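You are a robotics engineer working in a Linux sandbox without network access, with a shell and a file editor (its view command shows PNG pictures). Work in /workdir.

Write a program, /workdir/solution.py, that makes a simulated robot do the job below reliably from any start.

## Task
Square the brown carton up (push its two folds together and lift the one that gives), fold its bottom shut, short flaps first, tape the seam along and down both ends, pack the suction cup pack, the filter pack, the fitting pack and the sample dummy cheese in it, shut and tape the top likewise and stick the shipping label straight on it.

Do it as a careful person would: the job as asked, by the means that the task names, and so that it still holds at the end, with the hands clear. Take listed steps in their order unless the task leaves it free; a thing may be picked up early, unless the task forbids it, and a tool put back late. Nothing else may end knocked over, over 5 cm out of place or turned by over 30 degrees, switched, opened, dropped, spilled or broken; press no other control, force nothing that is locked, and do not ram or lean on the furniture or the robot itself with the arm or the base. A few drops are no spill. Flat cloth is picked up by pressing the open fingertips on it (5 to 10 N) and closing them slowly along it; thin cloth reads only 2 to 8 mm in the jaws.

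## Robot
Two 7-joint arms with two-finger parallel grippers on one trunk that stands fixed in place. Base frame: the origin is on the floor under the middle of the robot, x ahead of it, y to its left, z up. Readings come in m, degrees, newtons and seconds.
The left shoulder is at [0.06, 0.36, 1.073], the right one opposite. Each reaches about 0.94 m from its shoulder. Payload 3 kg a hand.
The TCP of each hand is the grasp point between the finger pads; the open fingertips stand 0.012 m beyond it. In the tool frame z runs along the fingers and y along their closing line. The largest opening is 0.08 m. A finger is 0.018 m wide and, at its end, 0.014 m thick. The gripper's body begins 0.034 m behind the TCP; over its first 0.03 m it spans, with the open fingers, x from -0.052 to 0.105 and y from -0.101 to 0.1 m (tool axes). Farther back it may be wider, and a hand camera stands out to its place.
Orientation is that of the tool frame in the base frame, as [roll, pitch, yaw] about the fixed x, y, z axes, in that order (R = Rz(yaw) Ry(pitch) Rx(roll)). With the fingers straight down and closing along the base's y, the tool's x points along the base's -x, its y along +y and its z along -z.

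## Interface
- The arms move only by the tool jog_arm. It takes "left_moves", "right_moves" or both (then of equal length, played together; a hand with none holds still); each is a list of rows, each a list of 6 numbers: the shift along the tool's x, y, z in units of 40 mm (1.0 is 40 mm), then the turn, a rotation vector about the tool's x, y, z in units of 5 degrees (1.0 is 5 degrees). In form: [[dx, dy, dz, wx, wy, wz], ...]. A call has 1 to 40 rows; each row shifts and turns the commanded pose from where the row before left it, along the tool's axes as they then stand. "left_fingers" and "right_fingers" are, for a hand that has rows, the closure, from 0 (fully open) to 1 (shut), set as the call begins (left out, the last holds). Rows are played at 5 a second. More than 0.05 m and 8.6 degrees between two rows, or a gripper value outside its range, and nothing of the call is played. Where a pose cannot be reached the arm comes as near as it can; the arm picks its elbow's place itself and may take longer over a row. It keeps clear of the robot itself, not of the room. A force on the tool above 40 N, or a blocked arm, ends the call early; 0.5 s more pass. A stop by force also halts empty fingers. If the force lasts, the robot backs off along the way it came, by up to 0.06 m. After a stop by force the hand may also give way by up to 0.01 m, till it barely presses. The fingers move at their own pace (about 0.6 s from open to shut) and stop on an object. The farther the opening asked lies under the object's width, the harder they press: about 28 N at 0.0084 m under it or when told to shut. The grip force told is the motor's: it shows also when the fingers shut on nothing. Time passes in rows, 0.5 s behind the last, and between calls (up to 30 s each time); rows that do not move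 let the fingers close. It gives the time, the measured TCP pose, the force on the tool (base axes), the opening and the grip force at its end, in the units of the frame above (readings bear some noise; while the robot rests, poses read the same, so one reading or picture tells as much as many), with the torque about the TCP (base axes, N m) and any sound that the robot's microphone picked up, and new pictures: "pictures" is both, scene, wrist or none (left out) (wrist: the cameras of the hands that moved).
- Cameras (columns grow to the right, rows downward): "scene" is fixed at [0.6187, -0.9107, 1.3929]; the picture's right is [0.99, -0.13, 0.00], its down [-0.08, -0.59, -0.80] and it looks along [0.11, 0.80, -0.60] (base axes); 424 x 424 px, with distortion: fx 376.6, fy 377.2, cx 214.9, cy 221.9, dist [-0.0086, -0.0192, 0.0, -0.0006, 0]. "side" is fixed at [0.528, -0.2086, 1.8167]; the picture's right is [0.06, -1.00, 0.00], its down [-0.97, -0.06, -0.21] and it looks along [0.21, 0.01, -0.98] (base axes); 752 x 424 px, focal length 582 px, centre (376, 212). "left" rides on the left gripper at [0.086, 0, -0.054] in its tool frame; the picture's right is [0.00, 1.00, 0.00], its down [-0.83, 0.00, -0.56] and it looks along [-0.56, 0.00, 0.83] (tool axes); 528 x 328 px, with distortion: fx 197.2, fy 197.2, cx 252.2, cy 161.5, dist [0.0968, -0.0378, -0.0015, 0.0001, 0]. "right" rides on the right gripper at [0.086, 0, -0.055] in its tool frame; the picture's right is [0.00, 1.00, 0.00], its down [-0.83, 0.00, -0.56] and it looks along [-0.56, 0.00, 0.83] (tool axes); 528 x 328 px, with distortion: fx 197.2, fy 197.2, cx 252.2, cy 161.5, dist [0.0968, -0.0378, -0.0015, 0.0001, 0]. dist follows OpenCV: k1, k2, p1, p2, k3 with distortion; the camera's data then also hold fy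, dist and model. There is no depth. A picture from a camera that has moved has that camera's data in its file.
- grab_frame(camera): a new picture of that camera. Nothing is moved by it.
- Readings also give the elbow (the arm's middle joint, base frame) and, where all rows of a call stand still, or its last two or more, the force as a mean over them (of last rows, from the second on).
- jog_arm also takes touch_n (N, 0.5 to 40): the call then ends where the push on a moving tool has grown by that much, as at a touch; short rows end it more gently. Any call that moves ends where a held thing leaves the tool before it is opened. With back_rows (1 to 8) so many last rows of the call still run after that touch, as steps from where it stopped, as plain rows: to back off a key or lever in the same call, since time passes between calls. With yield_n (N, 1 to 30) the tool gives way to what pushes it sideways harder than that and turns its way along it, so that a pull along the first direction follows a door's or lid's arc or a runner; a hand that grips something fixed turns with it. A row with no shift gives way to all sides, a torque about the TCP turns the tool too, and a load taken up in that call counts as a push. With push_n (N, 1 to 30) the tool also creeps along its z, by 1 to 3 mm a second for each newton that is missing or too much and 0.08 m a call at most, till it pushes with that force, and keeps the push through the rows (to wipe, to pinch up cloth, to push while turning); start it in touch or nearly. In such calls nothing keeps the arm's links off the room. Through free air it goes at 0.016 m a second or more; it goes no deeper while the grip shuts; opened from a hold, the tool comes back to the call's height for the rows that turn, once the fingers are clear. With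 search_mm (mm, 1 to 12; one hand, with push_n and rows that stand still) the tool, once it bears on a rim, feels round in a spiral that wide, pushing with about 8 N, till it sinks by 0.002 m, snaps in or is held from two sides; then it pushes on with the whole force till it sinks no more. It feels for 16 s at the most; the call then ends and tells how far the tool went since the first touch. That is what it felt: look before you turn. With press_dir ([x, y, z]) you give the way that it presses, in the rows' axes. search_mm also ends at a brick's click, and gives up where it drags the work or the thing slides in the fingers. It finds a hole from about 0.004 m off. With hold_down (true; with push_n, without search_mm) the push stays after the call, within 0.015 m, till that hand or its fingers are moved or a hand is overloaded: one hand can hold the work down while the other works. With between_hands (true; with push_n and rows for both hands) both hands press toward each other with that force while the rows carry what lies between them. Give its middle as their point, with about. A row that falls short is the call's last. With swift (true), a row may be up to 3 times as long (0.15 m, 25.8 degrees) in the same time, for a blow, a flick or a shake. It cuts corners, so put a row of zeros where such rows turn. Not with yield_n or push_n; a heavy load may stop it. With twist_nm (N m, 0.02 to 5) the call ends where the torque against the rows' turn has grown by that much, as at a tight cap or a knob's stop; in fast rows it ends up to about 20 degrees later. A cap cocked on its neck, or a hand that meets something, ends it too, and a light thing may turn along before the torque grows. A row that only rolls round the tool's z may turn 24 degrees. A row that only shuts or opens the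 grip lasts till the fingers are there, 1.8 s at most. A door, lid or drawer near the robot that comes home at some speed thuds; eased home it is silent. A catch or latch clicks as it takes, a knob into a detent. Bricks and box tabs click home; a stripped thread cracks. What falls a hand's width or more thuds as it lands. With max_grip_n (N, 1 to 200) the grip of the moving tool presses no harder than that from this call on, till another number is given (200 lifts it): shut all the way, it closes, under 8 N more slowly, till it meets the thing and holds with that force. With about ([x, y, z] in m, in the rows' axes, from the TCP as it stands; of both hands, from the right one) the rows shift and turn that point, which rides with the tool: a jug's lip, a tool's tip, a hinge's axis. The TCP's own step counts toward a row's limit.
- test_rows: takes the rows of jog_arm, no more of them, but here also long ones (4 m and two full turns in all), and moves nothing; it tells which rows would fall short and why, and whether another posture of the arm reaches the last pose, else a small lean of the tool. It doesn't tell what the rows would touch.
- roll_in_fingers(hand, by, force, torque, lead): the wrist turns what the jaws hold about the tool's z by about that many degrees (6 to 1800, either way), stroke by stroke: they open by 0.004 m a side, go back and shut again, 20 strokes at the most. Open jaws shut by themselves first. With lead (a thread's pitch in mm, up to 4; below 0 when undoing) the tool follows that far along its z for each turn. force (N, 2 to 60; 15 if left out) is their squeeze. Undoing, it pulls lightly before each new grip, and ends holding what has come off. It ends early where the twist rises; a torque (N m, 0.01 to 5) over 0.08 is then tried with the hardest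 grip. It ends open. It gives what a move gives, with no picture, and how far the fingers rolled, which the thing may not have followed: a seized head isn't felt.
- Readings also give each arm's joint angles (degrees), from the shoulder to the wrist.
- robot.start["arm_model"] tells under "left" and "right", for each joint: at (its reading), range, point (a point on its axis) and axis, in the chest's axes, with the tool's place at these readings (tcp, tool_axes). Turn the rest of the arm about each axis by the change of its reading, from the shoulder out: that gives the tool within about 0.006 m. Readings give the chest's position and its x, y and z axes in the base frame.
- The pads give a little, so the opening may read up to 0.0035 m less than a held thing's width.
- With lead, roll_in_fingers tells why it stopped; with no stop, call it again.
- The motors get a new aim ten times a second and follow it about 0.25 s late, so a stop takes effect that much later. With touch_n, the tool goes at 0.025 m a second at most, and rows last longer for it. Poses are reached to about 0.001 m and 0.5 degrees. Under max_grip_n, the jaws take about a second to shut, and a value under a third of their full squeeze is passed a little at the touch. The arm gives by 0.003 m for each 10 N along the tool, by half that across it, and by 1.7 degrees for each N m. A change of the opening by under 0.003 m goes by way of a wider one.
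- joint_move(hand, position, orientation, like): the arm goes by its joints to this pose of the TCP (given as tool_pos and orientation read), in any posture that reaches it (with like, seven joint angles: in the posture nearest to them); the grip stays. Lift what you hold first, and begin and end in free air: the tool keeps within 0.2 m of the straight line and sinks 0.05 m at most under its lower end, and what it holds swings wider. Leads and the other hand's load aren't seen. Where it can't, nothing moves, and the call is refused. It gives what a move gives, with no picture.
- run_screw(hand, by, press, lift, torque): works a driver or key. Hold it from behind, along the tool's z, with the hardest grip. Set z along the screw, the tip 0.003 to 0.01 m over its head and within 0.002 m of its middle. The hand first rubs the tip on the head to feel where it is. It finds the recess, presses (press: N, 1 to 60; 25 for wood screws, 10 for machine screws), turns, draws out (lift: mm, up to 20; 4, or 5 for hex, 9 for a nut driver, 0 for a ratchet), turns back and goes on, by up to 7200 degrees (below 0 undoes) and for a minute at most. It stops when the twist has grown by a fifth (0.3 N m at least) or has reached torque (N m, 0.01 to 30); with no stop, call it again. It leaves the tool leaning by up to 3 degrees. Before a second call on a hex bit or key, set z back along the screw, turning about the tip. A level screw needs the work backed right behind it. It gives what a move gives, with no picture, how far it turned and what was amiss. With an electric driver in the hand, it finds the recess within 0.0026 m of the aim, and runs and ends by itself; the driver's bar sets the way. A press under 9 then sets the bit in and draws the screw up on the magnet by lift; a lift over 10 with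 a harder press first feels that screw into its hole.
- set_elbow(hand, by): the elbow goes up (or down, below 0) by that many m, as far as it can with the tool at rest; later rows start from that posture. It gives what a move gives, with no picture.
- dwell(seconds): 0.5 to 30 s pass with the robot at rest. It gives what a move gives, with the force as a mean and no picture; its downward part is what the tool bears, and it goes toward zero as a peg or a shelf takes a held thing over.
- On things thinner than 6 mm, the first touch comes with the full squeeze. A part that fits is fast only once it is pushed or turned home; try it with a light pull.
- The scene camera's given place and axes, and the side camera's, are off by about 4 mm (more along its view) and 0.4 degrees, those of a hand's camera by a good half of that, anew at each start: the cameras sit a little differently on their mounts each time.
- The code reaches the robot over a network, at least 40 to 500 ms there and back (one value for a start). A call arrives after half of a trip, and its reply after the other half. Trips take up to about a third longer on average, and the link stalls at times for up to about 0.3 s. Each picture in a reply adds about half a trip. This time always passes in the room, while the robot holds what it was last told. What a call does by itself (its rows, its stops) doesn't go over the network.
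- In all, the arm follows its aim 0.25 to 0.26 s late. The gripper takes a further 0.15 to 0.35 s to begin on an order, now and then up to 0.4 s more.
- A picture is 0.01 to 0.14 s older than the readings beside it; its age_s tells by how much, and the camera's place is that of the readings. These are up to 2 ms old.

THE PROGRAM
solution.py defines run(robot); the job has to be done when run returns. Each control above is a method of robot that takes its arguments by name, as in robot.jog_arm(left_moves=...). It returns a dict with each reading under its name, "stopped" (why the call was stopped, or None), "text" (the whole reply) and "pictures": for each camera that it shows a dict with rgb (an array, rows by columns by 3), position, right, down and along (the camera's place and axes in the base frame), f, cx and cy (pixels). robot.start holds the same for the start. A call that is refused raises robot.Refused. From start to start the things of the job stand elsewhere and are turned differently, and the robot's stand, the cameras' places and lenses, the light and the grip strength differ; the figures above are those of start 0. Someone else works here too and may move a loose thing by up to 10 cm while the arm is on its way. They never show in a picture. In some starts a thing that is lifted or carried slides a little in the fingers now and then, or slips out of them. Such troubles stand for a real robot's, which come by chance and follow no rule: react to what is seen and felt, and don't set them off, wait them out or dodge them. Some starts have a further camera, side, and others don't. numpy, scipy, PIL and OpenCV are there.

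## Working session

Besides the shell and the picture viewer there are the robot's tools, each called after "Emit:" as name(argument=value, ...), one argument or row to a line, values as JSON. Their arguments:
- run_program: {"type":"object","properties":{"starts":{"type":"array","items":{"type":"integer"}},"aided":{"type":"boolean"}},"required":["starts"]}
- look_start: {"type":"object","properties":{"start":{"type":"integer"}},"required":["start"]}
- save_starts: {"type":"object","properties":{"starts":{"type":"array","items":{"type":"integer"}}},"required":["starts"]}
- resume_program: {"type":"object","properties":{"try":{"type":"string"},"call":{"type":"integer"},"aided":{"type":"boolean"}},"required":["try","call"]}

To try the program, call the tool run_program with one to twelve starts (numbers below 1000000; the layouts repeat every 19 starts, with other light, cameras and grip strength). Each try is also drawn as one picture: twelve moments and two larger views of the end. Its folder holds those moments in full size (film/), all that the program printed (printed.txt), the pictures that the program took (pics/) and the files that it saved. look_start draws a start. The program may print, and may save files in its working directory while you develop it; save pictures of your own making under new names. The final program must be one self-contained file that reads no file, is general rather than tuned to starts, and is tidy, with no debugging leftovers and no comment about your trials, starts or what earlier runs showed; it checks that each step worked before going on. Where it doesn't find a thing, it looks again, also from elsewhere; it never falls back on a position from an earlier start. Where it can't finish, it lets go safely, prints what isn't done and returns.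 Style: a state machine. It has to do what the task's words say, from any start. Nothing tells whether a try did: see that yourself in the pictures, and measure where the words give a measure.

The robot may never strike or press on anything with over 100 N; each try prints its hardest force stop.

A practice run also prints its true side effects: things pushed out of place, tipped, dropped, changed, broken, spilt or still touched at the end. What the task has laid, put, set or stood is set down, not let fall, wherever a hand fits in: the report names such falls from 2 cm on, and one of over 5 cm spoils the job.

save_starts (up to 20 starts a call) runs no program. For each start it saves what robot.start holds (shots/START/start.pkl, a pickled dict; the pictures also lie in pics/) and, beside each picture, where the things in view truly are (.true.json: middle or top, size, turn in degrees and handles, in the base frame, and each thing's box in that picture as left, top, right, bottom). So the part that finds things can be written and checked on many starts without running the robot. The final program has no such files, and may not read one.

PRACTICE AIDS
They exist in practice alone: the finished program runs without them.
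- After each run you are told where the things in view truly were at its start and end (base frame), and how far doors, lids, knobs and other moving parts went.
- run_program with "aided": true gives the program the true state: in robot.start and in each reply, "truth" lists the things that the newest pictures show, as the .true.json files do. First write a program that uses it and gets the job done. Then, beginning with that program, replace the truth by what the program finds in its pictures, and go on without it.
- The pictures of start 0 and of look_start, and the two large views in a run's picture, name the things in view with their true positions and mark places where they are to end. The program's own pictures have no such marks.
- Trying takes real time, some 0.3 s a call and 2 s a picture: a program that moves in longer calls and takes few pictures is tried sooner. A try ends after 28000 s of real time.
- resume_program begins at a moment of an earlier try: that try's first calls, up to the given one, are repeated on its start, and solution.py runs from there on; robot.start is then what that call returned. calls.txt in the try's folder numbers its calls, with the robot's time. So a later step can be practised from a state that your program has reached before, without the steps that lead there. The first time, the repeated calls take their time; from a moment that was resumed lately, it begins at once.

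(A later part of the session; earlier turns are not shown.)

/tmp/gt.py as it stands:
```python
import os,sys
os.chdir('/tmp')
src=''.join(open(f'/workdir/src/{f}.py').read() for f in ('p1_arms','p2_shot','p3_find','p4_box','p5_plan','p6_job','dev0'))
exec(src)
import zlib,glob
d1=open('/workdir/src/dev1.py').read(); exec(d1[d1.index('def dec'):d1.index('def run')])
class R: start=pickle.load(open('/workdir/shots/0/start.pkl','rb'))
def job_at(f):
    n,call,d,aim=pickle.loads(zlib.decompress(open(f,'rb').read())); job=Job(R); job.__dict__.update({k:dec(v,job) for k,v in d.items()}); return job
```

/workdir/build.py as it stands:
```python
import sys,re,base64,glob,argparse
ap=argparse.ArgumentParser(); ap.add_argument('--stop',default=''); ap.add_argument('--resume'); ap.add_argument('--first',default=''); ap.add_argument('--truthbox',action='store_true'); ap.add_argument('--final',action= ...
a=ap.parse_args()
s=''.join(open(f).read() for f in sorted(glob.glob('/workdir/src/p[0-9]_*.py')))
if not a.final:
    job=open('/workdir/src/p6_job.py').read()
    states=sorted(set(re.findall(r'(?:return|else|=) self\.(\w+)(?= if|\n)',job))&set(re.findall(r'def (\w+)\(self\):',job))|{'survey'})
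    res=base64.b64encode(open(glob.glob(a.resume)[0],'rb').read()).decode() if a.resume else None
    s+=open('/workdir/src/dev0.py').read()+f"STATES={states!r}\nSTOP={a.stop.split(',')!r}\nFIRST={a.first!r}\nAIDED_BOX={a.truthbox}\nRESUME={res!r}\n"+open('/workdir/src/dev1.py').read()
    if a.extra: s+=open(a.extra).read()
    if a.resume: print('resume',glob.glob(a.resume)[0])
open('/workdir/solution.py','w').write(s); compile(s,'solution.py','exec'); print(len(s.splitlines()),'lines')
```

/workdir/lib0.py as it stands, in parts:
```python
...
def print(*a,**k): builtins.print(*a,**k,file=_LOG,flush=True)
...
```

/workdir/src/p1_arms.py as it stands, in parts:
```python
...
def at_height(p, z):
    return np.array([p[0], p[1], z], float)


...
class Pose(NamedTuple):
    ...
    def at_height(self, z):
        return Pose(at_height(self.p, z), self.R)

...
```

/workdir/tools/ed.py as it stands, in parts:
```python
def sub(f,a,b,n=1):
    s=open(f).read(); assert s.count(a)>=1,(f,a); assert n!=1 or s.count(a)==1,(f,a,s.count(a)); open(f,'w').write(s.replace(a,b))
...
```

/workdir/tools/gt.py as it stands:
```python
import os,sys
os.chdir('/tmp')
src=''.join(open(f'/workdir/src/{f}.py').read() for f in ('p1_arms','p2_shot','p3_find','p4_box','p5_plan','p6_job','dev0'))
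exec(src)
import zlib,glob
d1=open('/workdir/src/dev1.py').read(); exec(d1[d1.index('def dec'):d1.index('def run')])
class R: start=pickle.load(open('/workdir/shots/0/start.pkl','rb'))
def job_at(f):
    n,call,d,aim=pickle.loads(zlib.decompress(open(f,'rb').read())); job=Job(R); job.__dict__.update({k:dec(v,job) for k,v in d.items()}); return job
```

```bash
cd /workdir; grep -n "def fetch_gun" -A170 src/p6_job.py
```

```text
877:    def fetch_gun(self):
878-        """Looks for a tape gun that has fallen, and takes one step toward having it lie ready."""
879-        if self.tries["fetch_gun"] > 14:
880-            raise Setback("the tape gun doesn't come to lie ready")
881-        if self.flaps == "shut":
882-            self.open_and_rise("left")
883-            self.flaps = "ajar"
884-        self.see_box()
885-        pose, box, site = self.see_fallen_gun(), self.box, copy(self.site)
886-        gun = Place(at_height(pose.p + pose.R @ GunModel.HANDLE, self.table), azimuth(pose.R[:, 0]))
887-        face, drawn_in = round(pose.R[2, 2]), box.p[0] < self.spot.p[0] - 0.03
888-        self.site.gun, site.gun = gun, None
889-        if face > 0 and self.lies_ready(gun, spare=0.012):
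890-            if drawn_in:
891-                return self.shift_box(self.spot.p)
892-            return self.take_gun if self.flaps == "taped" else self.fold_right_flap
893-
894-        def solids(carton):
895-            return site.loose() + [Solid(carton, (0.11, 0.08), box.p[2] + 0.045)]
896-
897-        goal = self.on_table(max(0.72, site.edge + 0.16), min(box.p[1], self.spot.p[1]) - 0.36)
898-        turn = face and norm(gun.at(0.09) - goal) < 0.17 and site.gun_turn(gun, face, goal, solids(box))
899-        if turn:
900-            return self.turn_gun(gun, *turn)
901-        push = site.gun_push(pose, gun, face, goal, solids(box))
902-        if push:
903-            return self.push_gun(*push, 10 if face else 6)
904-        for spot in (self.spot.at(-0.06), self.spot.at(-0.06, 0.07)):
905-            if norm((spot - box.p)[:2]) > 0.02 and site.gun_push(pose, gun, face, goal, solids(Place(spot, 0.0))):
906-                return self.shift_box(spot)
907-        raise Setback("the right hand can't get at the fallen tape gun")
908-
909-    def shift_box(self, spot):
910-        """Slides the carton between both hands, away from a gun behind it or back again."""
911-        half, goal = self.squeeze(45), Place(at_height(spot, self.box.p[2]), 0.0)
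912-        way = [(self.box, half), (goal, half), (goal, 0.1)]
913-        self.arms.move(*([on_wall(place, hand, span, 45) for place, span in way] for hand in HANDS), step=0.008)
914-        self.box = goal
915-        self.stand_by(*HANDS)
916-        return self.fetch_gun
917-
918-    def push_gun(self, grip, way, force):
919-        """Presses on the gun's head and draws it along the way."""
920-        arms = self.arms
921-        self.travel(right=way[-1].up(0.09), rf=grip.closure)
922-        arms.go("right", [arms.within_reach("right", pose.up(0.09)) for pose in way[::-1]], step=0.02)
923-        if not arms.go("right", grip.pose.up(-0.025), touch_n=3, step=0.005):
924-            raise Setback("the tape gun's head is not to be felt")
925-        arms.press("right", force)
926-        way = [pose.at_height(arms.aim["right"].p[2]) for pose in way[1:]]
927-        arms.press("right", force, to=way, step=0.001 * force)
928-        arms.go("right", arms.within_reach("right", arms.aim["right"].up(0.09)), step=0.02)
929-        return self.fetch_gun
930-
931-    def turn_gun(self, gun, grip, goal, end):
932-        """Lets the gun hang from a light pinch, turns it and lays it down over its head, with its hub up."""
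933-        arms = self.arms
934-        self.travel(right=arms.within_reach("right", grip.pose.up(0.09)), rf=grip.closure)
935-        self.reach_in(right=grip.pose)
936-        self.load = grip._replace(pose=None)
937-        arms.go("right", [grip.pose] * 7, 1, max_grip_n=14)
938-        way = [Pose(gun.at(0.08, 0, 0.33), frame(-Z, grip.pose.R[:, 0])), Pose(goal.at(0.11, 0, 0.33), end.R)]
939-        arms.go("right", [arms.within_reach("right", pose) for pose in way], step=0.02, turn=6)
940-        if not arms.go("right", arms.aim["right"].up(-0.08), touch_n=2, step=0.004):
941-            raise Setback("the tape gun doesn't hang from the fingers")
942-        arc = [arms.aim["right"].shifted(-0.28 * (sin(k) * goal.along + (1 - cos(k)) * Z)) for k in (10, 20, 30)]
943-        arms.press("right", 2, to=arc, step=0.008)
944-        arms.go("right", [arc[-1].shifted(-0.06 * (goal.along + Z)), end.up(0.03)], step=0.012)
945-        arms.go("right", end.up(-0.004), touch_n=6, step=0.004)
946-        arms.grip("right", grip.closure, max_grip_n=200)
947-        self.load = None
948-        arms.go("right", arms.aim["right"].up(0.1), step=0.025)
949-        return self.fetch_gun
950-
951-    def check_tape(self):
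952-        """Looks at the seam from above and at both ends."""
953-        arms = self.arms
954-        contrasts = list(tape_contrast(self.see_box(), self.box, [(a, 0.002) for a in np.linspace(-0.095, 0.095, 11)]))
955-        self.tape_on_seam = max(contrasts) > 0.2
956-        for end in (-1, 1):
957-            view = pointing(self.box.at(0.095 * end, 0, 0.04), -end * self.box.along, 90)
958-            arms.go("right", [arms.within_reach("right", view.up(0.04)), view])
959-            contrasts += list(tape_contrast(self.look("right"), self.box, [(0.108 * end, -h) for h in (0.009, 0.028)]))
960-            arms.go("right", arms.within_reach("right", view.up(0.06)))
961-        if min(contrasts) < 0.2:
962-            self.flaps = "ajar"
963-            raise Setback("tape is missing from the seam or from an end")
964-        self.done("shut and tape its top" if self.upright else "shut and tape its bottom")
965-        return self.take_label if self.upright else self.turn_over
966-
967-    def squeeze(self, dip):
968-        """Brings both hands against the carton's long walls, and gives half the span at which they hold it."""
969-        arms, box = self.arms, self.box
970-        self.travel(**{hand: on_wall(box, hand, 0.097, dip) for hand in HANDS}, lf=0, rf=0)
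971-        if not arms.move(*(on_wall(box, hand, 0.07, dip) for hand in HANDS), touch_n=5, step=0.004):
972-            raise Setback("the carton is not between the hands")
973-        spans = [SIDE[hand] * (arms.pose(hand).p - on_wall(box, hand, 0, dip).p) @ box.across for hand in HANDS]
974-        if abs(np.mean(spans) - 0.079) > 0.005:
975-            raise Setback("the hands are not on the carton's walls")
976-        return np.mean(spans) - 0.0025
977-
978-    def turn_over(self):
979-        """Lifts the carton between both hands, turns it end over end and sets it on its taped bottom."""
980-        arms, box = self.arms, self.box
981-
982-        def both(half, dip, roll=0.0, lift=0.0, homeward=0.0):
983-            place = Place(box.p + homeward * at_height(self.spot.p - box.p, 0), (1 - homeward) * box.yaw)
984-            return [on_wall(place, hand, half, dip, roll).up(lift) for hand in HANDS]
985-
986-        half, drop = self.squeeze(40), self.RIM[False] - self.RIM[True] - 0.004
987-        way = [both(half, 40)] * 2 + [both(half, 40 - 40 * f, 0, 0.1 * f) for f in np.linspace(0.1, 1, 10)]
988-        way += [both(half, 0, roll, 0.1, roll / 180) for roll in range(15, 181, 15)]
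989-        way += [both(half, -32 * f, 180, 0.1 - (0.085 + drop) * f, 1) for f in np.linspace(0.1, 1, 10)]
990-        arms.move(*zip(*way), step=0.02, turn=6)
991-        if (arms.force("left") - arms.force("right")) @ box.across < 2.5:
992-            raise Setback("the carton has slipped from between the hands")
993-        arms.move(*both(half, -32, 180, -drop - 0.012, 1), touch_n=2, step=0.003)
994-        self.flaps, self.skew, self.upright, self.tape_on_seam = "up", 0.0, True, False
995-        arms.move(*([arms.aim[hand].shifted(SIDE[hand] * d * Y) for d in (0.02, 0.04)] for hand in HANDS))
996-        self.cruise = self.table + 0.24
997-        self.box = Place(self.spot.at(0, 0, self.RIM[True]), 0.0)
998-        self.stand_by(*HANDS)
999-        return self.see_again
1000-
1001-    # ------------------------------------------------------------ packing
1002-
1003-    def berth(self, item):
1004-        """Where an item is to stand in the carton: on the floor, else on the pile that it fills best or the lowest."""
1005-        floor, options = self.table + self.FLOOR, []
1006-        for end in (1, -1):
1007-            place = Place(self.box.at(end * 0.037), self.box.yaw + 90 * (1 - end))
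1008-            rim = footprint(place, *item.spans) + item.aside * place.along
1009-            under = [solid for solid in self.packed if solid.place.outside(rim, solid.half).min() < -0.002]
1010-            base, cost = max(under, key=lambda solid: solid.top, default=None), 0
1011-            if base:
1012-                spare = self.box.p[2] - 0.0155 - base.top - item.size[2]
1013-                cost = (spare if spare > 0 else 1 - spare) + 0.5 * (base.place.outside(place.p, base.half) > 0)
1014-            options.append((cost, Place(at_height(place.p, base.top if base else floor), place.yaw)))
1015-        return min(options, key=lambda option: option[0])[1]
1016-
1017-    def pack(self):
1018-        """Brings the next item within the right hand's reach or, once it is, sets it into the carton."""
1019-        arms, site, box = self.arms, self.site, self.box
1020-        if not site.items:
1021-            return self.fold_short_flaps
1022-        if self.tries["pack"] > 30:
1023-            raise Setback("packing makes no headway")
1024-        item = next(iter(site.items))
1025-        grip = site.packing_grip(item, box)
1026-        if grip is None:
1027-            move = site.fetch_plan(item, box)
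1028-            if move is None:
1029-                site.items[item] = self.see_item(item)
1030-                raise Setback(f"no hand can get at the {item.name}")
1031-            self.shift_item(*move, site.open_box(box))
1032-            return self.pack
1033-        grip = self.hover(item, grip)
1034-        if grip is None:
1035-            return self.pack
1036-        self.pick(grip)
1037-        berth = self.berth(item)
1038-        pose = pointing(berth.at(0, 0, item.size[2] - item.depth), berth.along, 90)
1039-        self.travel(right=pose.at_height(box.p[2] + 0.125))
1040-        self.check_grip()
1041-        arms.go("right", pose.at_height(box.p[2] + 0.085))
1042-        stacked = berth.p[2] > self.table + 0.02
1043-        arms.go("right", pose.up(-0.003), touch_n=16 if stacked else 24, step=0.005)
1044-        if arms.pose("right").p[2] - pose.p[2] > (0.012 if stacked else 0.032):
1045-            raise Setback(f"the {item.name} doesn't go down into the carton")
1046-        arms.grip("right", 1 - (grip.width + 0.012) / OPENING)
1047-        self.load = None
```

```bash
cd /workdir; ls runs/100_start255 runs/100_start255/pics | tail -60; grep -n "def gun_push" -A75 src/p5_plan.py; grep -n "class GunModel" -A130 src/p3_find.py
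```

```text
177_right.json
177_right.png
179_right.json
179_right.png
181_right.json
181_right.png
183_right.json
183_right.png
185_right.json
185_right.png
188_right.json
188_right.png
195_right.json
195_right.png
197_right.json
197_right.png
199_right.json
199_right.png
201_right.json
201_right.png
203_right.json
203_right.png
205_right.json
205_right.png
216_right.json
216_right.png
218_right.json
218_right.png
220_right.json
220_right.png
222_right.json
222_right.png
224_right.json
224_right.png
226_right.json
226_right.png
237_right.json
237_right.png
239_right.json
239_right.png
241_right.json
241_right.png
243_right.json
243_right.png
245_right.json
245_right.png
247_right.json
247_right.png
257_right.json
257_right.png
259_right.json
259_right.png
261_right.json
261_right.png
264_right.json
264_right.png
266_right.json
266_right.png
268_right.json
268_right.png
351:    def gun_push(self, pose, gun, face, goal, solids):
352-        """A press on a fallen gun, and the hand's way that tips it off its edge or slides it into the open; or None."""
353-        def handy(spot):
354-            place = Place(spot - 0.09 * gun.along, gun.yaw)
355-            on_table = self._lookup(self.inset, [place.at(0.03), place.at(0.128)]).min() > 0.04
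356-            in_reach = self.arms.slack("right", pointing(place.at(-0.02, 0, 0.05), place.along, 90)) > -0.02
357-            return on_table and in_reach and self.gun_turn(place, face or 1, goal, solids, 0.008)
358-
359-        def room_to_fall(way):
360-            spot = at_height(pose.p + 0.1 * way, self.table)
361-            return min(self.gap(spot, solids), self._lookup(self.inset, spot), 0.05) - 0.05 * norm(spot - goal)
362-
363-        spots = sorted(level_grid(goal, (0.12, 0.09), 0.015).reshape(-1, 3), key=lambda spot: norm(spot - goal))
364-        step = next(filter(handy, spots), goal) - gun.at(0.09)
365-        slide = [f * step[1] * Y + max(3 * f - 2, 0) * step[0] * X for f in np.linspace(0, 1, 7)]
366-        tip = np.outer(np.linspace(0, 0.1, 7), max((-pose.R[:, 2], pose.R[:, 2]), key=room_to_fall))
367-        roll, roller = pose.p - 0.007 * abs(face) * pose.R[:, 1], pose.p + pose.R @ GunModel.ROLLER
368-        options = [(middle + 0.03 * Z, slide) for middle in (roll, roller, roll - 0.028 * X)]
369-        for top, shifts in options if face else [(roll + 0.054 * Z, tip), (roller + 0.012 * Z, slide)]:
370-            for grip in self.presses(top, solids, ["right"], upright=True):
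371-                way = [grip.pose.shifted(shift) for shift in shifts]
372-                forearm = self.gap(self.arms.forearm("right", stack(way)), solids).min()
373-                if forearm > 0.055 and self.room("right", stack(way), grip.opening, solids).min() > 0:
374-                    return grip, way
375-        return None
376-
377-    def gun_turn(self, gun, face, goal, solids, spare=0.0):
378-        """A pinch at the end of a fallen gun's handle, the gun's place at goal with its hub up, and the hand there."""
379-        def pinch(place, tilt, camera):
380-            axes = frame(place.along * sin(tilt) - Z * cos(tilt), camera * place.along)
381-            return Pose(place.at(-0.041, 0, 0.024), axes)
382-
383-        head = block(gun, (0.05, 0.25), (-0.085, 0.085), self.table + 0.06)
384-        for yaw, camera, tilt in product((0, -25), (-face, face), (12, 26, 0, -15)):
385-            place = Place(goal - 0.09 * heading(yaw), yaw)
386-            start, end = pinch(gun, tilt, camera), pinch(place, 15, camera * face)
387-            room = (self.room("right", stack([start]), 0.05, solids + [head]),
388-                    self.room("right", stack([end]), 0.05, solids))
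389-            if np.min(room) > spare and self.arms.slack("right", start) > spare:
390-                return Grip("right", start, 0.024), place, end
391-        return None
392-
393-    def label_grip(self, hand):
394-        """The pose that pinches the label's overhanging edge from the front."""
395-        way = self.label.along
396-        return Pose(self.label.at(-0.054, 0, 0.084), frame(way * cos(38) - Z * sin(38), SIDE[hand] * self.label.across))
397-
398-    def label_plan(self, box, spare):
399-        """The hand that fetches the label, and where the shut carton must stand so that both hands get at it."""
400-        for shift in np.arange(0, 0.34, 0.02):
401-            moved = Place(box.p + shift * Y, box.yaw)
402-            solid = block(moved, (-0.11, 0.11), (-0.08, 0.08), box.p[2] + 0.003)
403-            for hand in HANDS:
404-                pose, presser = self.label_grip(hand), OTHER[hand]
405-                way = stack([pose, pose.shifted(-0.04 * self.label.along), pose.up(0.06)])
406-                if (self.arms.slack(hand, way).min() > 0.003 and solid.gap(hand_points(way, 0.04)).min() > 0.008
407-                        and self.arms.slack(presser, on_label(label_place(moved), presser, 0.042, 0.025)) > spare):
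408-                    return hand, moved
409-        raise Setback("no hand can get at the label")
242:class GunModel:
243-    """Coloured spots on the tape gun. Its axes start in the roll's middle: toward the head, the roll and the hub."""
244-
245-    KINDS = ("orange", "blue", "plain")
246-    HANDLE, ROLLER = np.array([-0.128, -0.027, 0.0]), np.array([0.107, -0.06, 0.0])
247-    # The ways in which it can rest: the tilt of its hub's axis, and the range of its turn about that axis.
248-    RESTS = ((0, 0, 0), (177, 0, 0), *((90, k, k + 90) for k in range(0, 360, 90)))
249-
250-    def __init__(self):
251-        rim = [0.054 * heading(k) + c * Z for k in range(0, 360, 20) for c in (-0.021, 0.021)]
252-        handle = [self.HANDLE + (a, 0, c) for a in np.linspace(-0.052, 0.052, 8) for c in (-0.01, 0.01)]
253-        nose = [self.ROLLER + (-0.6 * b, b, c) for b in (0, 0.022) for c in (-0.02, 0, 0.02)]
254-        plate = [(a, b, -0.029) for a in (-0.06, -0.02, 0.02) for b in (-0.034, 0.003)] + [(0.08, -0.047, -0.029)]
255-        spots = [(p, unit(at_height(p, 0)), "orange") for p in rim] + [(p, -Z, "plain") for p in plate]
256-        spots += [(p, 0 * Z, "blue") for p in handle] + [(p, 0 * Z, "orange") for p in nose]
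257-        for (radius, kind), k, side in product(((0.046, "orange"), (0.028, "blue")), range(0, 360, 30), (1, -1)):
258-            if side > 0 or radius * sin(k) > 0.02:
259-                spots.append((radius * heading(k) + 0.025 * side * Z, side * Z, kind))
260-        self.points, self.normals = (np.array([spot[i] for spot in spots], float) for i in (0, 1))
261-        self.kinds = np.array([[spot[2] == kind for kind in self.KINDS] for spot in spots], np.float32)
262-        hull = [0.055 * heading(k) + c * Z for k in range(0, 360, 30) for c in (-0.027, 0.027)]
263-        hull += [self.HANDLE + (-0.06, b, c) for b in (-0.011, 0.011) for c in (-0.015, 0.015)]
264-        self.hull = np.array(hull + [self.ROLLER + 0.012 * heading(k) for k in (-90, -30, 30)])
265-
266-    def _scores(self, views, gun, strictness):
267-        """For each of these poses: how many spots show their colour, less a share of those that are in view."""
268-        points, total = gun.p[:, None] + self.points @ np.swapaxes(gun.R, 1, 2), 0.0
269-        for shot, image in views:
270-            toward = np.einsum("nij,ni->nj", gun.R, shot.eye - gun.p)
271-            facing = toward @ self.normals.T / np.linalg.norm(toward, axis=1, keepdims=True)
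272-            weights = np.where(self.normals.any(axis=1), np.clip(3 * facing, 0, 1), 1.0)
273-            found = shot.sample(image, points)
274-            matches = np.sum(found[..., :3] * self.kinds, axis=2)
275-            total += np.sum(weights * (matches - strictness * found[..., 3]), axis=1)
276-        return total
277-
278-    def _fit(self, views, spots, table, tilt, first, last):
279-        """Breeds poses of one way of resting, starting at these spots. Gives the best one's score and that pose."""
280-        random = np.random.default_rng(0)
281-        places, angles = random.choice(spots, 2000), random.uniform((0, tilt, first), (360, tilt, last), (2000, 3))
282-        for spread in np.geomspace(1, 0.08, 12):
283-            gun = Pose(places, Rotation.from_euler("ZXZ", angles, degrees=True).as_matrix())
284-            height = -(gun.R[:, 2] @ self.hull.T).min(axis=1)
285-            places[:, 2] = table + height
286-            scores = self._scores(views, gun, 0.35 * (spread < 0.3)) - 300 * np.maximum(height - 0.06, 0)
287-            best = np.argsort(-scores)[:40]
288-            parents, steps = np.tile(best, 10), spread * random.normal(size=(400, 6)) * np.linspace(0, 1, 400)[:, None]
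289-            places, angles = places[parents] + 0.025 * steps[:, :3], angles[parents] + (25, 0, 25) * steps[:, 3:]
290-        return scores[best[0]], Pose(gun.p[best[0]], gun.R[best[0]])
291-
292-    def find(self, shots, centre, half):
293-        """The pose of the gun, flat or on edge on the table within half (x, y) of centre; or None."""
294-        views, grid = [], level_grid(centre + 0.045 * Z, half, 0.01)
295-        for shot in shots:
296-            image = np.dstack([*map(shot.map, self.KINDS), shot.seen])
297-            views.append((shot, 0.7 * image + 0.3 * cv2.GaussianBlur(image, (0, 0), 5)))
298-        gaudy = cv2.blur(sum(shot.sample(image, grid) @ (1, 0.5, 0, 0) for shot, image in views), (7, 7))
299-        spots = grid.reshape(-1, 3)[np.argsort(-gaudy.ravel())[:150]]
300-        score, gun = max((self._fit(views, spots, centre[2], *rest) for rest in self.RESTS), key=lambda fit: fit[0])
301-        return gun if score > 5 else None
302-
303-
304-def find_roller(shot, expected, across):
305-    """How far to the left of its expected place the taped roller hangs, seen from along the seam; or None."""
306-    steps = 0.001 * np.arange(-100, 101)
307-    grid = expected + steps[None, :, None] * across + steps[60:140, None, None] * Z
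308-    kernel = np.full((32, 76), -1.0, np.float32)
309-    kernel[10:, 14:-14] = 1
310-    match = cv2.matchTemplate(shot.sample(shot.map("orange"), grid), kernel / kernel.clip(0).sum(), cv2.TM_CCORR)
311-    _, score, _, (column, _) = cv2.minMaxLoc(match)
312-    return steps[column + 38] - 0.0005 if score > 0.45 else None
```

```bash
cd /workdir; rm -f v/a.png; python3 - <<'E'
import cv2, numpy as np
n=['197','199','201','203']
im=[cv2.resize(cv2.imread(f'runs/100_start255/pics/{k}_right.png'),None,fx=1.4,fy=1.4) for k in n]
cv2.imwrite('v/a.png',np.vstack([np.hstack(im[:2]),np.hstack(im[2:])]))
E
grep -v "^#" runs/100_start255/log.txt | head -40; grep -n "def presses" -A32 src/p5_plan.py; ls runs/100_start255
```

```text
STATE fetch_gun call 139 t=364 18:02:33 LF -0.2
    box [ 0.7029 -0.2083  0.912 ] yaw 0.6 skew 1.3 score 0.44 ajar 0.16999999999999998 0.018
    box [ 0.6779 -0.2087  0.912 ] yaw 0.6 skew 1.3 score 0.52 ajar 0.16999999999999998 0.11
    fallen gun ('roll', array([ 0.95 , -0.198,  0.794]), 'handle', array([ 1.056, -0.163,  0.864]), -162, 0) None
STATE fetch_gun call 155 t=406 18:02:55 LF 0.1
    box [ 0.6444 -0.2106  0.912 ] yaw -0.5 skew 1.3 score 0.55 ajar 0.16999999999999998 0.018
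    box [ 0.6446 -0.2106  0.912 ] yaw -0.5 skew 1.3 score 0.55 ajar 0.16999999999999998 0.11
    fallen gun ('roll', array([ 0.952, -0.197,  0.794]), 'handle', array([ 1.056, -0.162,  0.864]), -162, 0) None
PRINT fetch_gun: the tape gun's head is not to be felt
STATE fetch_gun call 174 t=459 18:03:18 LF 0.8
    box [ 0.644  -0.2096  0.912 ] yaw -0.5 skew 1.3 score 0.54 ajar 0.16999999999999998 0.018
    box [ 0.644  -0.2096  0.912 ] yaw -0.5 skew 1.3 score 0.54 ajar 0.16999999999999998 0.11
    fallen gun ('roll', array([ 0.956, -0.195,  0.794]), 'handle', array([ 1.064, -0.165,  0.862]), -164, 0) None
PRINT fetch_gun: the tape gun's head is not to be felt
STATE fetch_gun call 193 t=514 18:03:46 LF -0.5
    box [ 0.644 -0.21   0.912] yaw -0.5 skew 1.3 score 0.55 ajar 0.16999999999999998 0.018
    box [ 0.644 -0.21   0.912] yaw -0.5 skew 1.3 score 0.55 ajar 0.16999999999999998 0.11
    fallen gun ('roll', array([ 0.958, -0.197,  0.794]), 'handle', array([ 1.068, -0.169,  0.859]), -166, 0) None
PRINT fetch_gun: the tape gun's head is not to be felt
STATE fetch_gun call 212 t=568 18:04:26 LF 0.2
    box [ 0.644 -0.21   0.912] yaw -0.5 skew 1.3 score 0.55 ajar 0.16999999999999998 0.018
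    box [ 0.644  -0.2104  0.912 ] yaw -0.5 skew 1.3 score 0.55 ajar 0.16999999999999998 0.11
    fallen gun ('roll', array([ 0.958, -0.195,  0.794]), 'handle', array([ 1.068, -0.169,  0.861]), -167, 0) None
PRINT fetch_gun: the tape gun's head is not to be felt
PRINT Not done: shut and tape its bottom; pack the suction cup pack; pack the filter pack; pack the fitting pack; pack the sample dummy cheese; shut and tape its top; stick the label on; put the tape gun back
END t=623 calls 231
233:    def presses(self, top, solids, hands=HANDS, upright=False):
234-        """Ways for these hands to set a corner of their fingertips on this point of a thing's top."""
235-        options = []
236-        for lean, toward in [(0, 0)] * upright + list(product((12, 22, 32, 44), range(0, 360, 30))):
237-            for spin in range(0, 360, 30):
238-                R = rot(heading(toward), lean) @ frame(-Z, heading(spin))
239-                corner = np.array([*(-np.clip(10 * R[2, :2], -1, 1) * (0.009, 0.016)), TIP])
240-                options += [(lean, Grip(hand, Pose(top - R @ corner, R), 0.0)) for hand in hands]
241-        return self._ranked(options, solids)
242-
243-    def _packing_poses(self, item, spots, yaws):
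244-        """For each place of an item the upright poses that pinch it across, as packing needs them."""
245-        turns = np.arange(0, 360, 30) if item.round else np.array([0, 180])
246-        ways = np.radians(np.asarray(yaws, float)[:, None] + turns)
247-        ways = np.stack([np.cos(ways), np.sin(ways), 0 * ways], axis=-1)
248-        points = np.asarray(spots)[:, None] - item.aside * ways + (item.size[2] - item.depth + TIP) * Z
249-        R = np.stack([-ways, np.cross(Z, ways), 0 * ways - Z], axis=-1)
250-        return Pose(points.reshape(-1, 3), R.reshape(-1, 3, 3))
251-
252-    def packing_grip(self, item, box):
253-        place = self.items[item]
254-        if item.on_end:
255-            return None
256-        options = [(0, Grip("right", Pose(p, R), item.size[1]))
257-                   for p, R in zip(*self._packing_poses(item, [place.p], [place.yaw]))]
258-        return next(iter(self._ranked(options, self.loose(item) + self.open_box(box))), None)
259-
260-    def _free_places(self, item, keep_off, turns):
261-        """Middles and turns with which the item would lie on the table, clear of all else; and its room there."""
262-        place = self.items[item]
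263-        spots = level_grid((0.72, 0.12, self.table), (0.18, 0.24), 0.012).reshape(-1, 3)
264-        spots = spots[self._lookup(self.inset, spots) > item.half[1]]
265-        found = []
calls.txt
film
film.png
log.txt
pics
printed.txt
shot_141_right.pkl
shot_143_right.pkl
shot_145_right.pkl
shot_147_right.pkl
shot_149_right.pkl
shot_151_right.pkl
shot_157_right.pkl
shot_159_right.pkl
shot_161_right.pkl
shot_163_right.pkl
shot_165_right.pkl
shot_167_right.pkl
shot_176_right.pkl
shot_178_right.pkl
shot_180_right.pkl
shot_182_right.pkl
shot_184_right.pkl
shot_186_right.pkl
shot_195_right.pkl
shot_197_right.pkl
shot_199_right.pkl
shot_201_right.pkl
shot_203_right.pkl
shot_205_right.pkl
shot_214_right.pkl
shot_216_right.pkl
shot_218_right.pkl
shot_220_right.pkl
shot_222_right.pkl
shot_224_right.pkl
solution.py
state_139_fetch_gun.pkl
state_155_fetch_gun.pkl
state_174_fetch_gun.pkl
state_193_fetch_gun.pkl
state_212_fetch_gun.pkl
```

View /workdir/v/a.png

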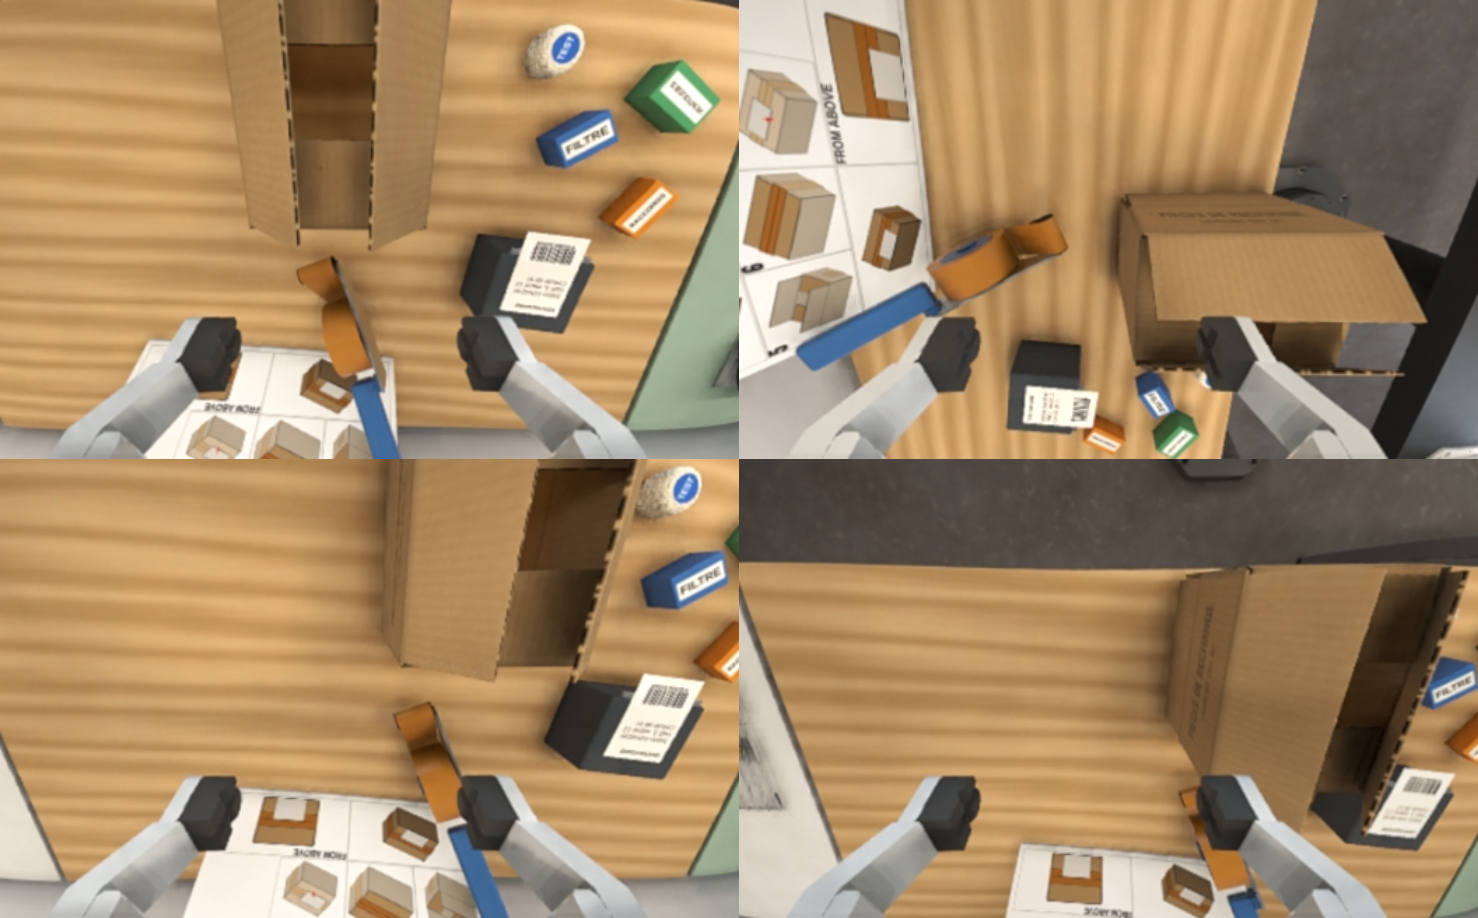

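```bash
cd /workdir; diff -r src src_bak_099; rm -f v/a.png; python3 - <<'E'
import cv2, numpy as np, glob
print(sorted(glob.glob('runs/100_start255/film/*')))
E
cp runs/100_start255/film.png v/a.png
```

```text
diff -r src/p1_arms.py src_bak_099/p1_arms.py
146,150c146,147
<         """Points from the wrist, which lies beside the hand's axis, toward the shoulder. The forearm is above them."""
<         z = poses.R[..., 2]
<         back = self.shoulder[hand] - poses.p
<         back -= z * np.sum(back * z, axis=-1, keepdims=True)
<         wrists = poses.p - self.HAND_LENGTH * z + self.WRIST_OFFSET * back / np.linalg.norm(back, axis=-1)[:, None]
---
>         """Points from the wrist toward the shoulder, above which the forearm lies."""
>         wrists = poses.p - self.HAND_LENGTH * poses.R[..., 2]
diff -r src/p6_job.py src_bak_099/p6_job.py
893,898c893,895
< 
<         def solids(carton):
<             return site.loose() + [Solid(carton, (0.11, 0.08), box.p[2] + 0.045)]
< 
<         goal = self.on_table(max(0.72, site.edge + 0.16), min(box.p[1], self.spot.p[1]) - 0.36)
<         turn = face and norm(gun.at(0.09) - goal) < 0.17 and site.gun_turn(gun, face, goal, solids(box))
---
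>         solids = site.loose() + [Solid(box, (0.11, 0.08), box.p[2] + 0.03)]
>         goal = self.on_table(max(0.72, site.edge + 0.16), box.p[1] - 0.36)
>         turn = face and norm(gun.at(0.09) - goal) < 0.17 and site.gun_turn(gun, face, goal, solids)
901c898
<         push = site.gun_push(pose, gun, face, goal, solids(box))
---
>         push = site.gun_push(pose, gun, face, goal, solids)
904,907c901,903
<         for spot in (self.spot.at(-0.06), self.spot.at(-0.06, 0.07)):
<             if norm((spot - box.p)[:2]) > 0.02 and site.gun_push(pose, gun, face, goal, solids(Place(spot, 0.0))):
<                 return self.shift_box(spot)
<         raise Setback("the right hand can't get at the fallen tape gun")
---
>         if drawn_in:
>             raise Setback("the right hand can't get at the fallen tape gun")
>         return self.shift_box(self.spot.at(-0.06))
['runs/100_start255/film/00_0s.png', 'runs/100_start255/film/01_32s.png', 'runs/100_start255/film/02_58s.png', 'runs/100_start255/film/03_82s.png', 'runs/100_start255/film/04_109s.png', 'runs/100_start255/film/05_144s.png', 'runs/100_start255/film/06_204s.png', 'runs/100_start255/film/07_259s.png', 'runs/100_start255/film/08_324s.png', 'runs/100_start255/film/09_406s.png', 'runs/100_start255/film/10_518s.png', 'runs/100_start255/film/11_623s.png']
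```

View /workdir/v/a.png

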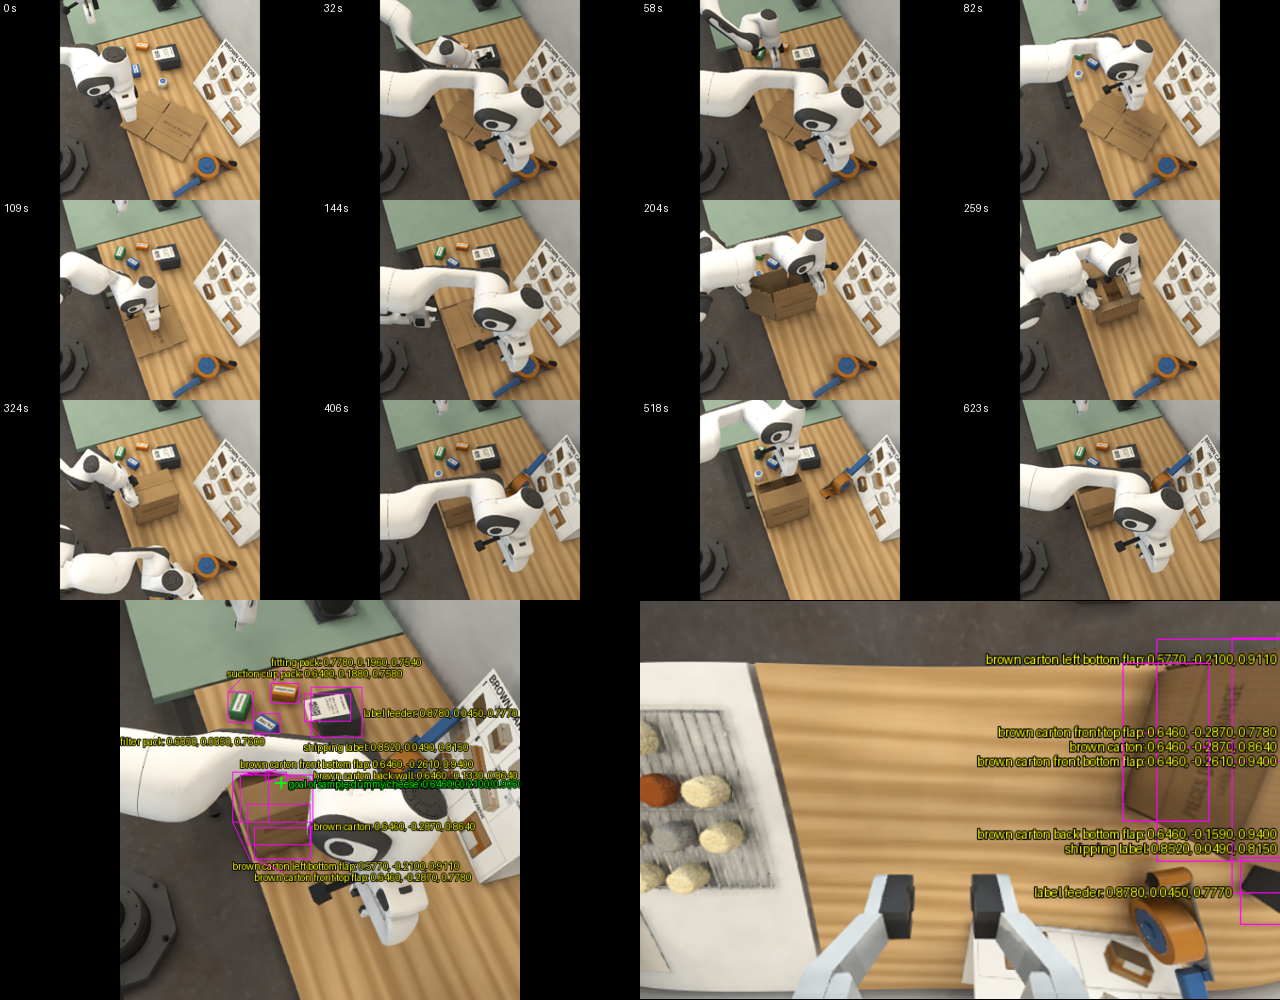

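```bash
cd /workdir; ls -t /tmp/*.py | head -8; cat $(ls -t /tmp/*.py | head -1); cat /tmp/ed.py
```

```text
/tmp/x.py
/tmp/y.py
/tmp/ex2.py
/tmp/fin2.py
/tmp/ex.py
/tmp/e2.py
/tmp/e2b.py
/tmp/e0.py
exec(open('/tmp/ed.py').read())
between(J,'''        solids = site.loose() + [Solid(box, (0.11, 0.08), box.p[2] + 0.03)]''','''    def shift_box''','''
        def solids(carton):
            return site.loose() + [Solid(carton, (0.11, 0.08), box.p[2] + 0.045)]

        goal = self.on_table(max(0.72, site.edge + 0.16), min(box.p[1], self.spot.p[1]) - 0.36)
        turn = face and norm(gun.at(0.09) - goal) < 0.17 and site.gun_turn(gun, face, goal, solids(box))
        if turn:
            return self.turn_gun(gun, *turn)
        push = site.gun_push(pose, gun, face, goal, solids(box))
        if push:
            return self.push_gun(*push, 10 if face else 6)
        for spot in (self.spot.at(-0.06), self.spot.at(-0.06, 0.07)):
            if norm((spot - box.p)[:2]) > 0.02 and site.gun_push(pose, gun, face, goal, solids(Place(spot, 0.0))):
                return self.shift_box(spot)
        raise Setback("the right hand can't get at the fallen tape gun")

''')
def sub(f,a,b,n=1):
    s=open(f).read(); assert s.count(a)>=1,(f,a); assert n!=1 or s.count(a)==1,(f,a,s.count(a)); open(f,'w').write(s.replace(a,b))
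def between(f,a,b,new):
    s=open(f).read(); i=s.index(a); j=s.index(b,i+1) if b else len(s); open(f,'w').write(s[:i]+new+s[j:])
A,S,F,B,P,J,D=['/workdir/src/'+n+'.py' for n in 'p1_arms p2_shot p3_find p4_box p5_plan p6_job dev1'.split()]
```

```bash
cd /workdir; cp -r src src_bak_100; cat /tmp/y.py; python3 - <<'E'
exec(open('/tmp/ed.py').read())
sub(P,'''        for top, shifts in options if face else [(roll + 0.054 * Z, tip), (roller + 0.012 * Z, slide)]:
''','''        on_edge = [(roll + 0.054 * Z, tip), (at_height(roller, self.table + 0.03), slide)]
        for top, shifts in options if face else on_edge:
''')
E
python3 build.py --resume 'runs/099_start255/state_139*' --stop turn_over; timeout 500 python3 - < /tmp/y.py
```

```text
exec(open('/tmp/gt.py').read())
P=builtins.print
from multiprocessing import Pool
falls=pickle.load(open('/tmp/falls.pkl','rb'))
new=Arms.forearm
def old(self,hand,poses):
    w=poses.p-self.HAND_LENGTH*poses.R[...,2]; return np.linspace(w,.6*w+.4*self.shoulder[hand],6)
def one(k):
    f,box,pose=falls[k]; job=job_at(f); box=job.box=Place(*box); pose=Pose(*pose); site=copy(job.site); site.gun=None
    gun=Place(at_height(pose.p+pose.R@GunModel.HANDLE,job.table),azimuth(pose.R[:,0])); face=round(pose.R[2,2])
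    if face>0 and job.lies_ready(gun,spare=.012): return ''
    goal=job.on_table(max(.72,site.edge+.16),box.p[1]-.36)
    def sol(place,h): return site.loose()+[Solid(place,(.11,.08),box.p[2]+h)]
    if face and norm(gun.at(.09)-goal)<.17 and site.gun_turn(gun,face,goal,sol(box,.055)): return ''
    s='%s %s %s f%d up%d:'%(f.split('/')[3],f.split('state_')[1][:3],pose.p[:2].round(3),face,job.upright)
    for name,fa,place,h,di in (('old',old,box,.03,0),('new',new,box,.045,0),('in',new,Place(job.spot.at(-.06),0),.045,0),('left',new,Place(job.spot.at(-.06,.08),0),.045,0),('pull',new,box,.045,1),('aside',new,Place(job.spot.at(-.06,-.15),0),.045,1)):
        Arms.forearm=fa; r=site.gun_push(pose,gun,face,goal,sol(place,h),di)
        s+=' %s=%s'%(name,r and '%d/%.2f'%(round(np.degrees(np.arccos(-r[0].pose.R[2,2]))),norm((r[0].pose.tip-pose.p)[:2])))
    return s
import multiprocessing as mp
with mp.get_context('fork').Pool(4) as p:
    for s in p.imap(one,range(len(falls))):
        if s: P(s,flush=True)
resume runs/099_start255/state_139_fetch_gun.pkl
2536 linesmultiprocessing.pool.RemoteTraceback: 
"""
Traceback (most recent call last):
  File "<stdin>", line 17, in one
TypeError: Site.gun_push() takes 6 positional arguments but 7 were given
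"""

The above exception was the direct cause of the following exception:

Traceback (most recent call last):
  File "<stdin>", line 22, in <module>
TypeError: Site.gun_push() takes 6 positional arguments but 7 were given
```

Emit:
resume_program(
  try="099_start255",
  call=139,
)

```text
start 255: the program ran to its end; ended at 772 s after 151 calls; force stops 0; side effects: none; picture: runs/101_start255/film.png
truly, at the start (base frame, m): brown carton middle [0.665, -0.262, 0.742], turned -52.0 degrees; suction cup pack middle [0.64, 0.188, 0.758], turned -123.0 degrees; brown carton inside top [0.631, -0.287, 0.818], turned -52.0 degrees; filter pack middle [0.684, 0.03, 0.76], turned 83.0 degrees; fitting pack middle [0.778, 0.196, 0.754], turned 148.0 degrees; sample dummy cheese middle [0.794, -0.097, 0.758], turned 168.0 degrees; shipping label middle [0.852, 0.049, 0.815], turned -98.0 degrees; brown carton left bottom flap middle [0.581, -0.288, 0.748], turned to 0.0 degrees (shut 90.0, open 0.0); brown carton front bottom flap middle [0.596, -0.314, 0.742], turned to 0.0 degrees (shut 90.0, open 0.0); brown carton left wall middle [0.646, -0.238, 0.748], turned to 2.0 degrees (shut 90.0, open 0.0); brown carton back bottom flap middle [0.688, -0.433, 0.751], turned to 0.0 degrees (shut 90.0, open 0.0); brown carton back wall middle [0.756, -0.38, 0.751], turned to 178.0 degrees (shut 90.0, open 0.0); brown carton left top flap middle [0.712, -0.187, 0.748], turned to 0.0 degrees (shut 90.0, open 0.0); brown carton front top flap middle [0.733, -0.209, 0.742], turned to 0.0 degrees (shut 90.0, open 0.0); brown carton back top flap middle [0.824, -0.328, 0.751], turned to 0.0 degrees (shut 90.0, open 0.0)
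truly, at the end (base frame, m): brown carton middle [0.646, -0.158, 0.864], turned 7.0 degrees; suction cup pack middle [0.64, 0.188, 0.758], turned -123.0 degrees; brown carton inside top [0.637, -0.082, 0.906], turned 7.0 degrees; filter pack middle [0.685, 0.085, 0.76], turned 121.0 degrees; fitting pack middle [0.778, 0.196, 0.754], turned 148.0 degrees; sample dummy cheese middle [0.589, 0.036, 0.758], turned 161.0 degrees; shipping label middle [0.852, 0.049, 0.815], turned -98.0 degrees; brown carton back bottom flap middle [0.631, -0.032, 0.939], turned to 44.3 degrees (shut 90.0, open 0.0); brown carton back wall middle [0.628, -0.005, 0.864], turned to 90.2 degrees (shut 90.0, open 0.0); brown carton right bottom flap middle [0.705, -0.073, 0.91], turned to 86.5 degrees (shut 90.0, open 0.0); brown carton back top flap middle [0.628, -0.006, 0.778], turned to 1.6 degrees (shut 90.0, open 0.0); brown carton left bottom flap middle [0.569, -0.09, 0.91], turned to 86.6 degrees (shut 90.0, open 0.0); brown carton right wall middle [0.743, -0.068, 0.864], turned to 89.8 degrees (shut 90.0, open 0.0); brown carton front bottom flap middle [0.643, -0.131, 0.939], turned to 45.5 degrees (shut 90.0, open 0.0); label feeder middle [0.878, 0.045, 0.777], turned -98.0 degrees
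truly, parts that move: brown carton left bottom flap turns from 90 (shut) to 0 (open) degrees: 0 at the start, 0 to 88.1 on the way, 86.6 at the end; brown carton front bottom flap turns from 90 (shut) to 0 (open) degrees: 0 at the start, 0 to 90.3 on the way, 45.5 at the end; brown carton left wall turns from 90 (shut) to 0 (open) degrees: 2 at the start, 2 to 89.8 on the way, 89.8 at the end; brown carton back bottom flap turns from 90 (shut) to 0 (open) degrees: 0 at the start, 0 to 45.2 on the way, 44.3 at the end; brown carton back wall turns from 90 (shut) to 0 (open) degrees: 178 at the start, 90.2 to 178 on the way, 90.2 at the end; brown carton left top flap turns from 90 (shut) to 0 (open) degrees: 0 at the start, 0 to 0 on the way, 0 at the end; brown carton front top flap turns from 90 (shut) to 0 (open) degrees: 0 at the start, -21.1 to 0.7 on the way, -7.5 at the end; brown carton back top flap turns from 90 (shut) to 0 (open) degrees: 0 at the start, 0 to 2.5 on the way, 1.6 at the end
fetch_gun: stopped in row 18 (right hand): the arm was blocked (forearm on something outside); the commanded pose is now the measured one
fetch_gun: stopped in row 16 (right hand): the arm was blocked (forearm on something outside); the commanded pose is now the measured one
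fetch_gun: stopped in row 19 (right hand): the arm was blocked (forearm on something outside); the commanded pose is now the measured one
fetch_gun: the right hand can't get at the fallen tape gun
Not done: shut and tape its bottom; pack the suction cup pack; pack the filter pack; pack the fitting pack; pack the sample dummy cheese; shut and tape its top; stick the label on; put the tape gun back
```

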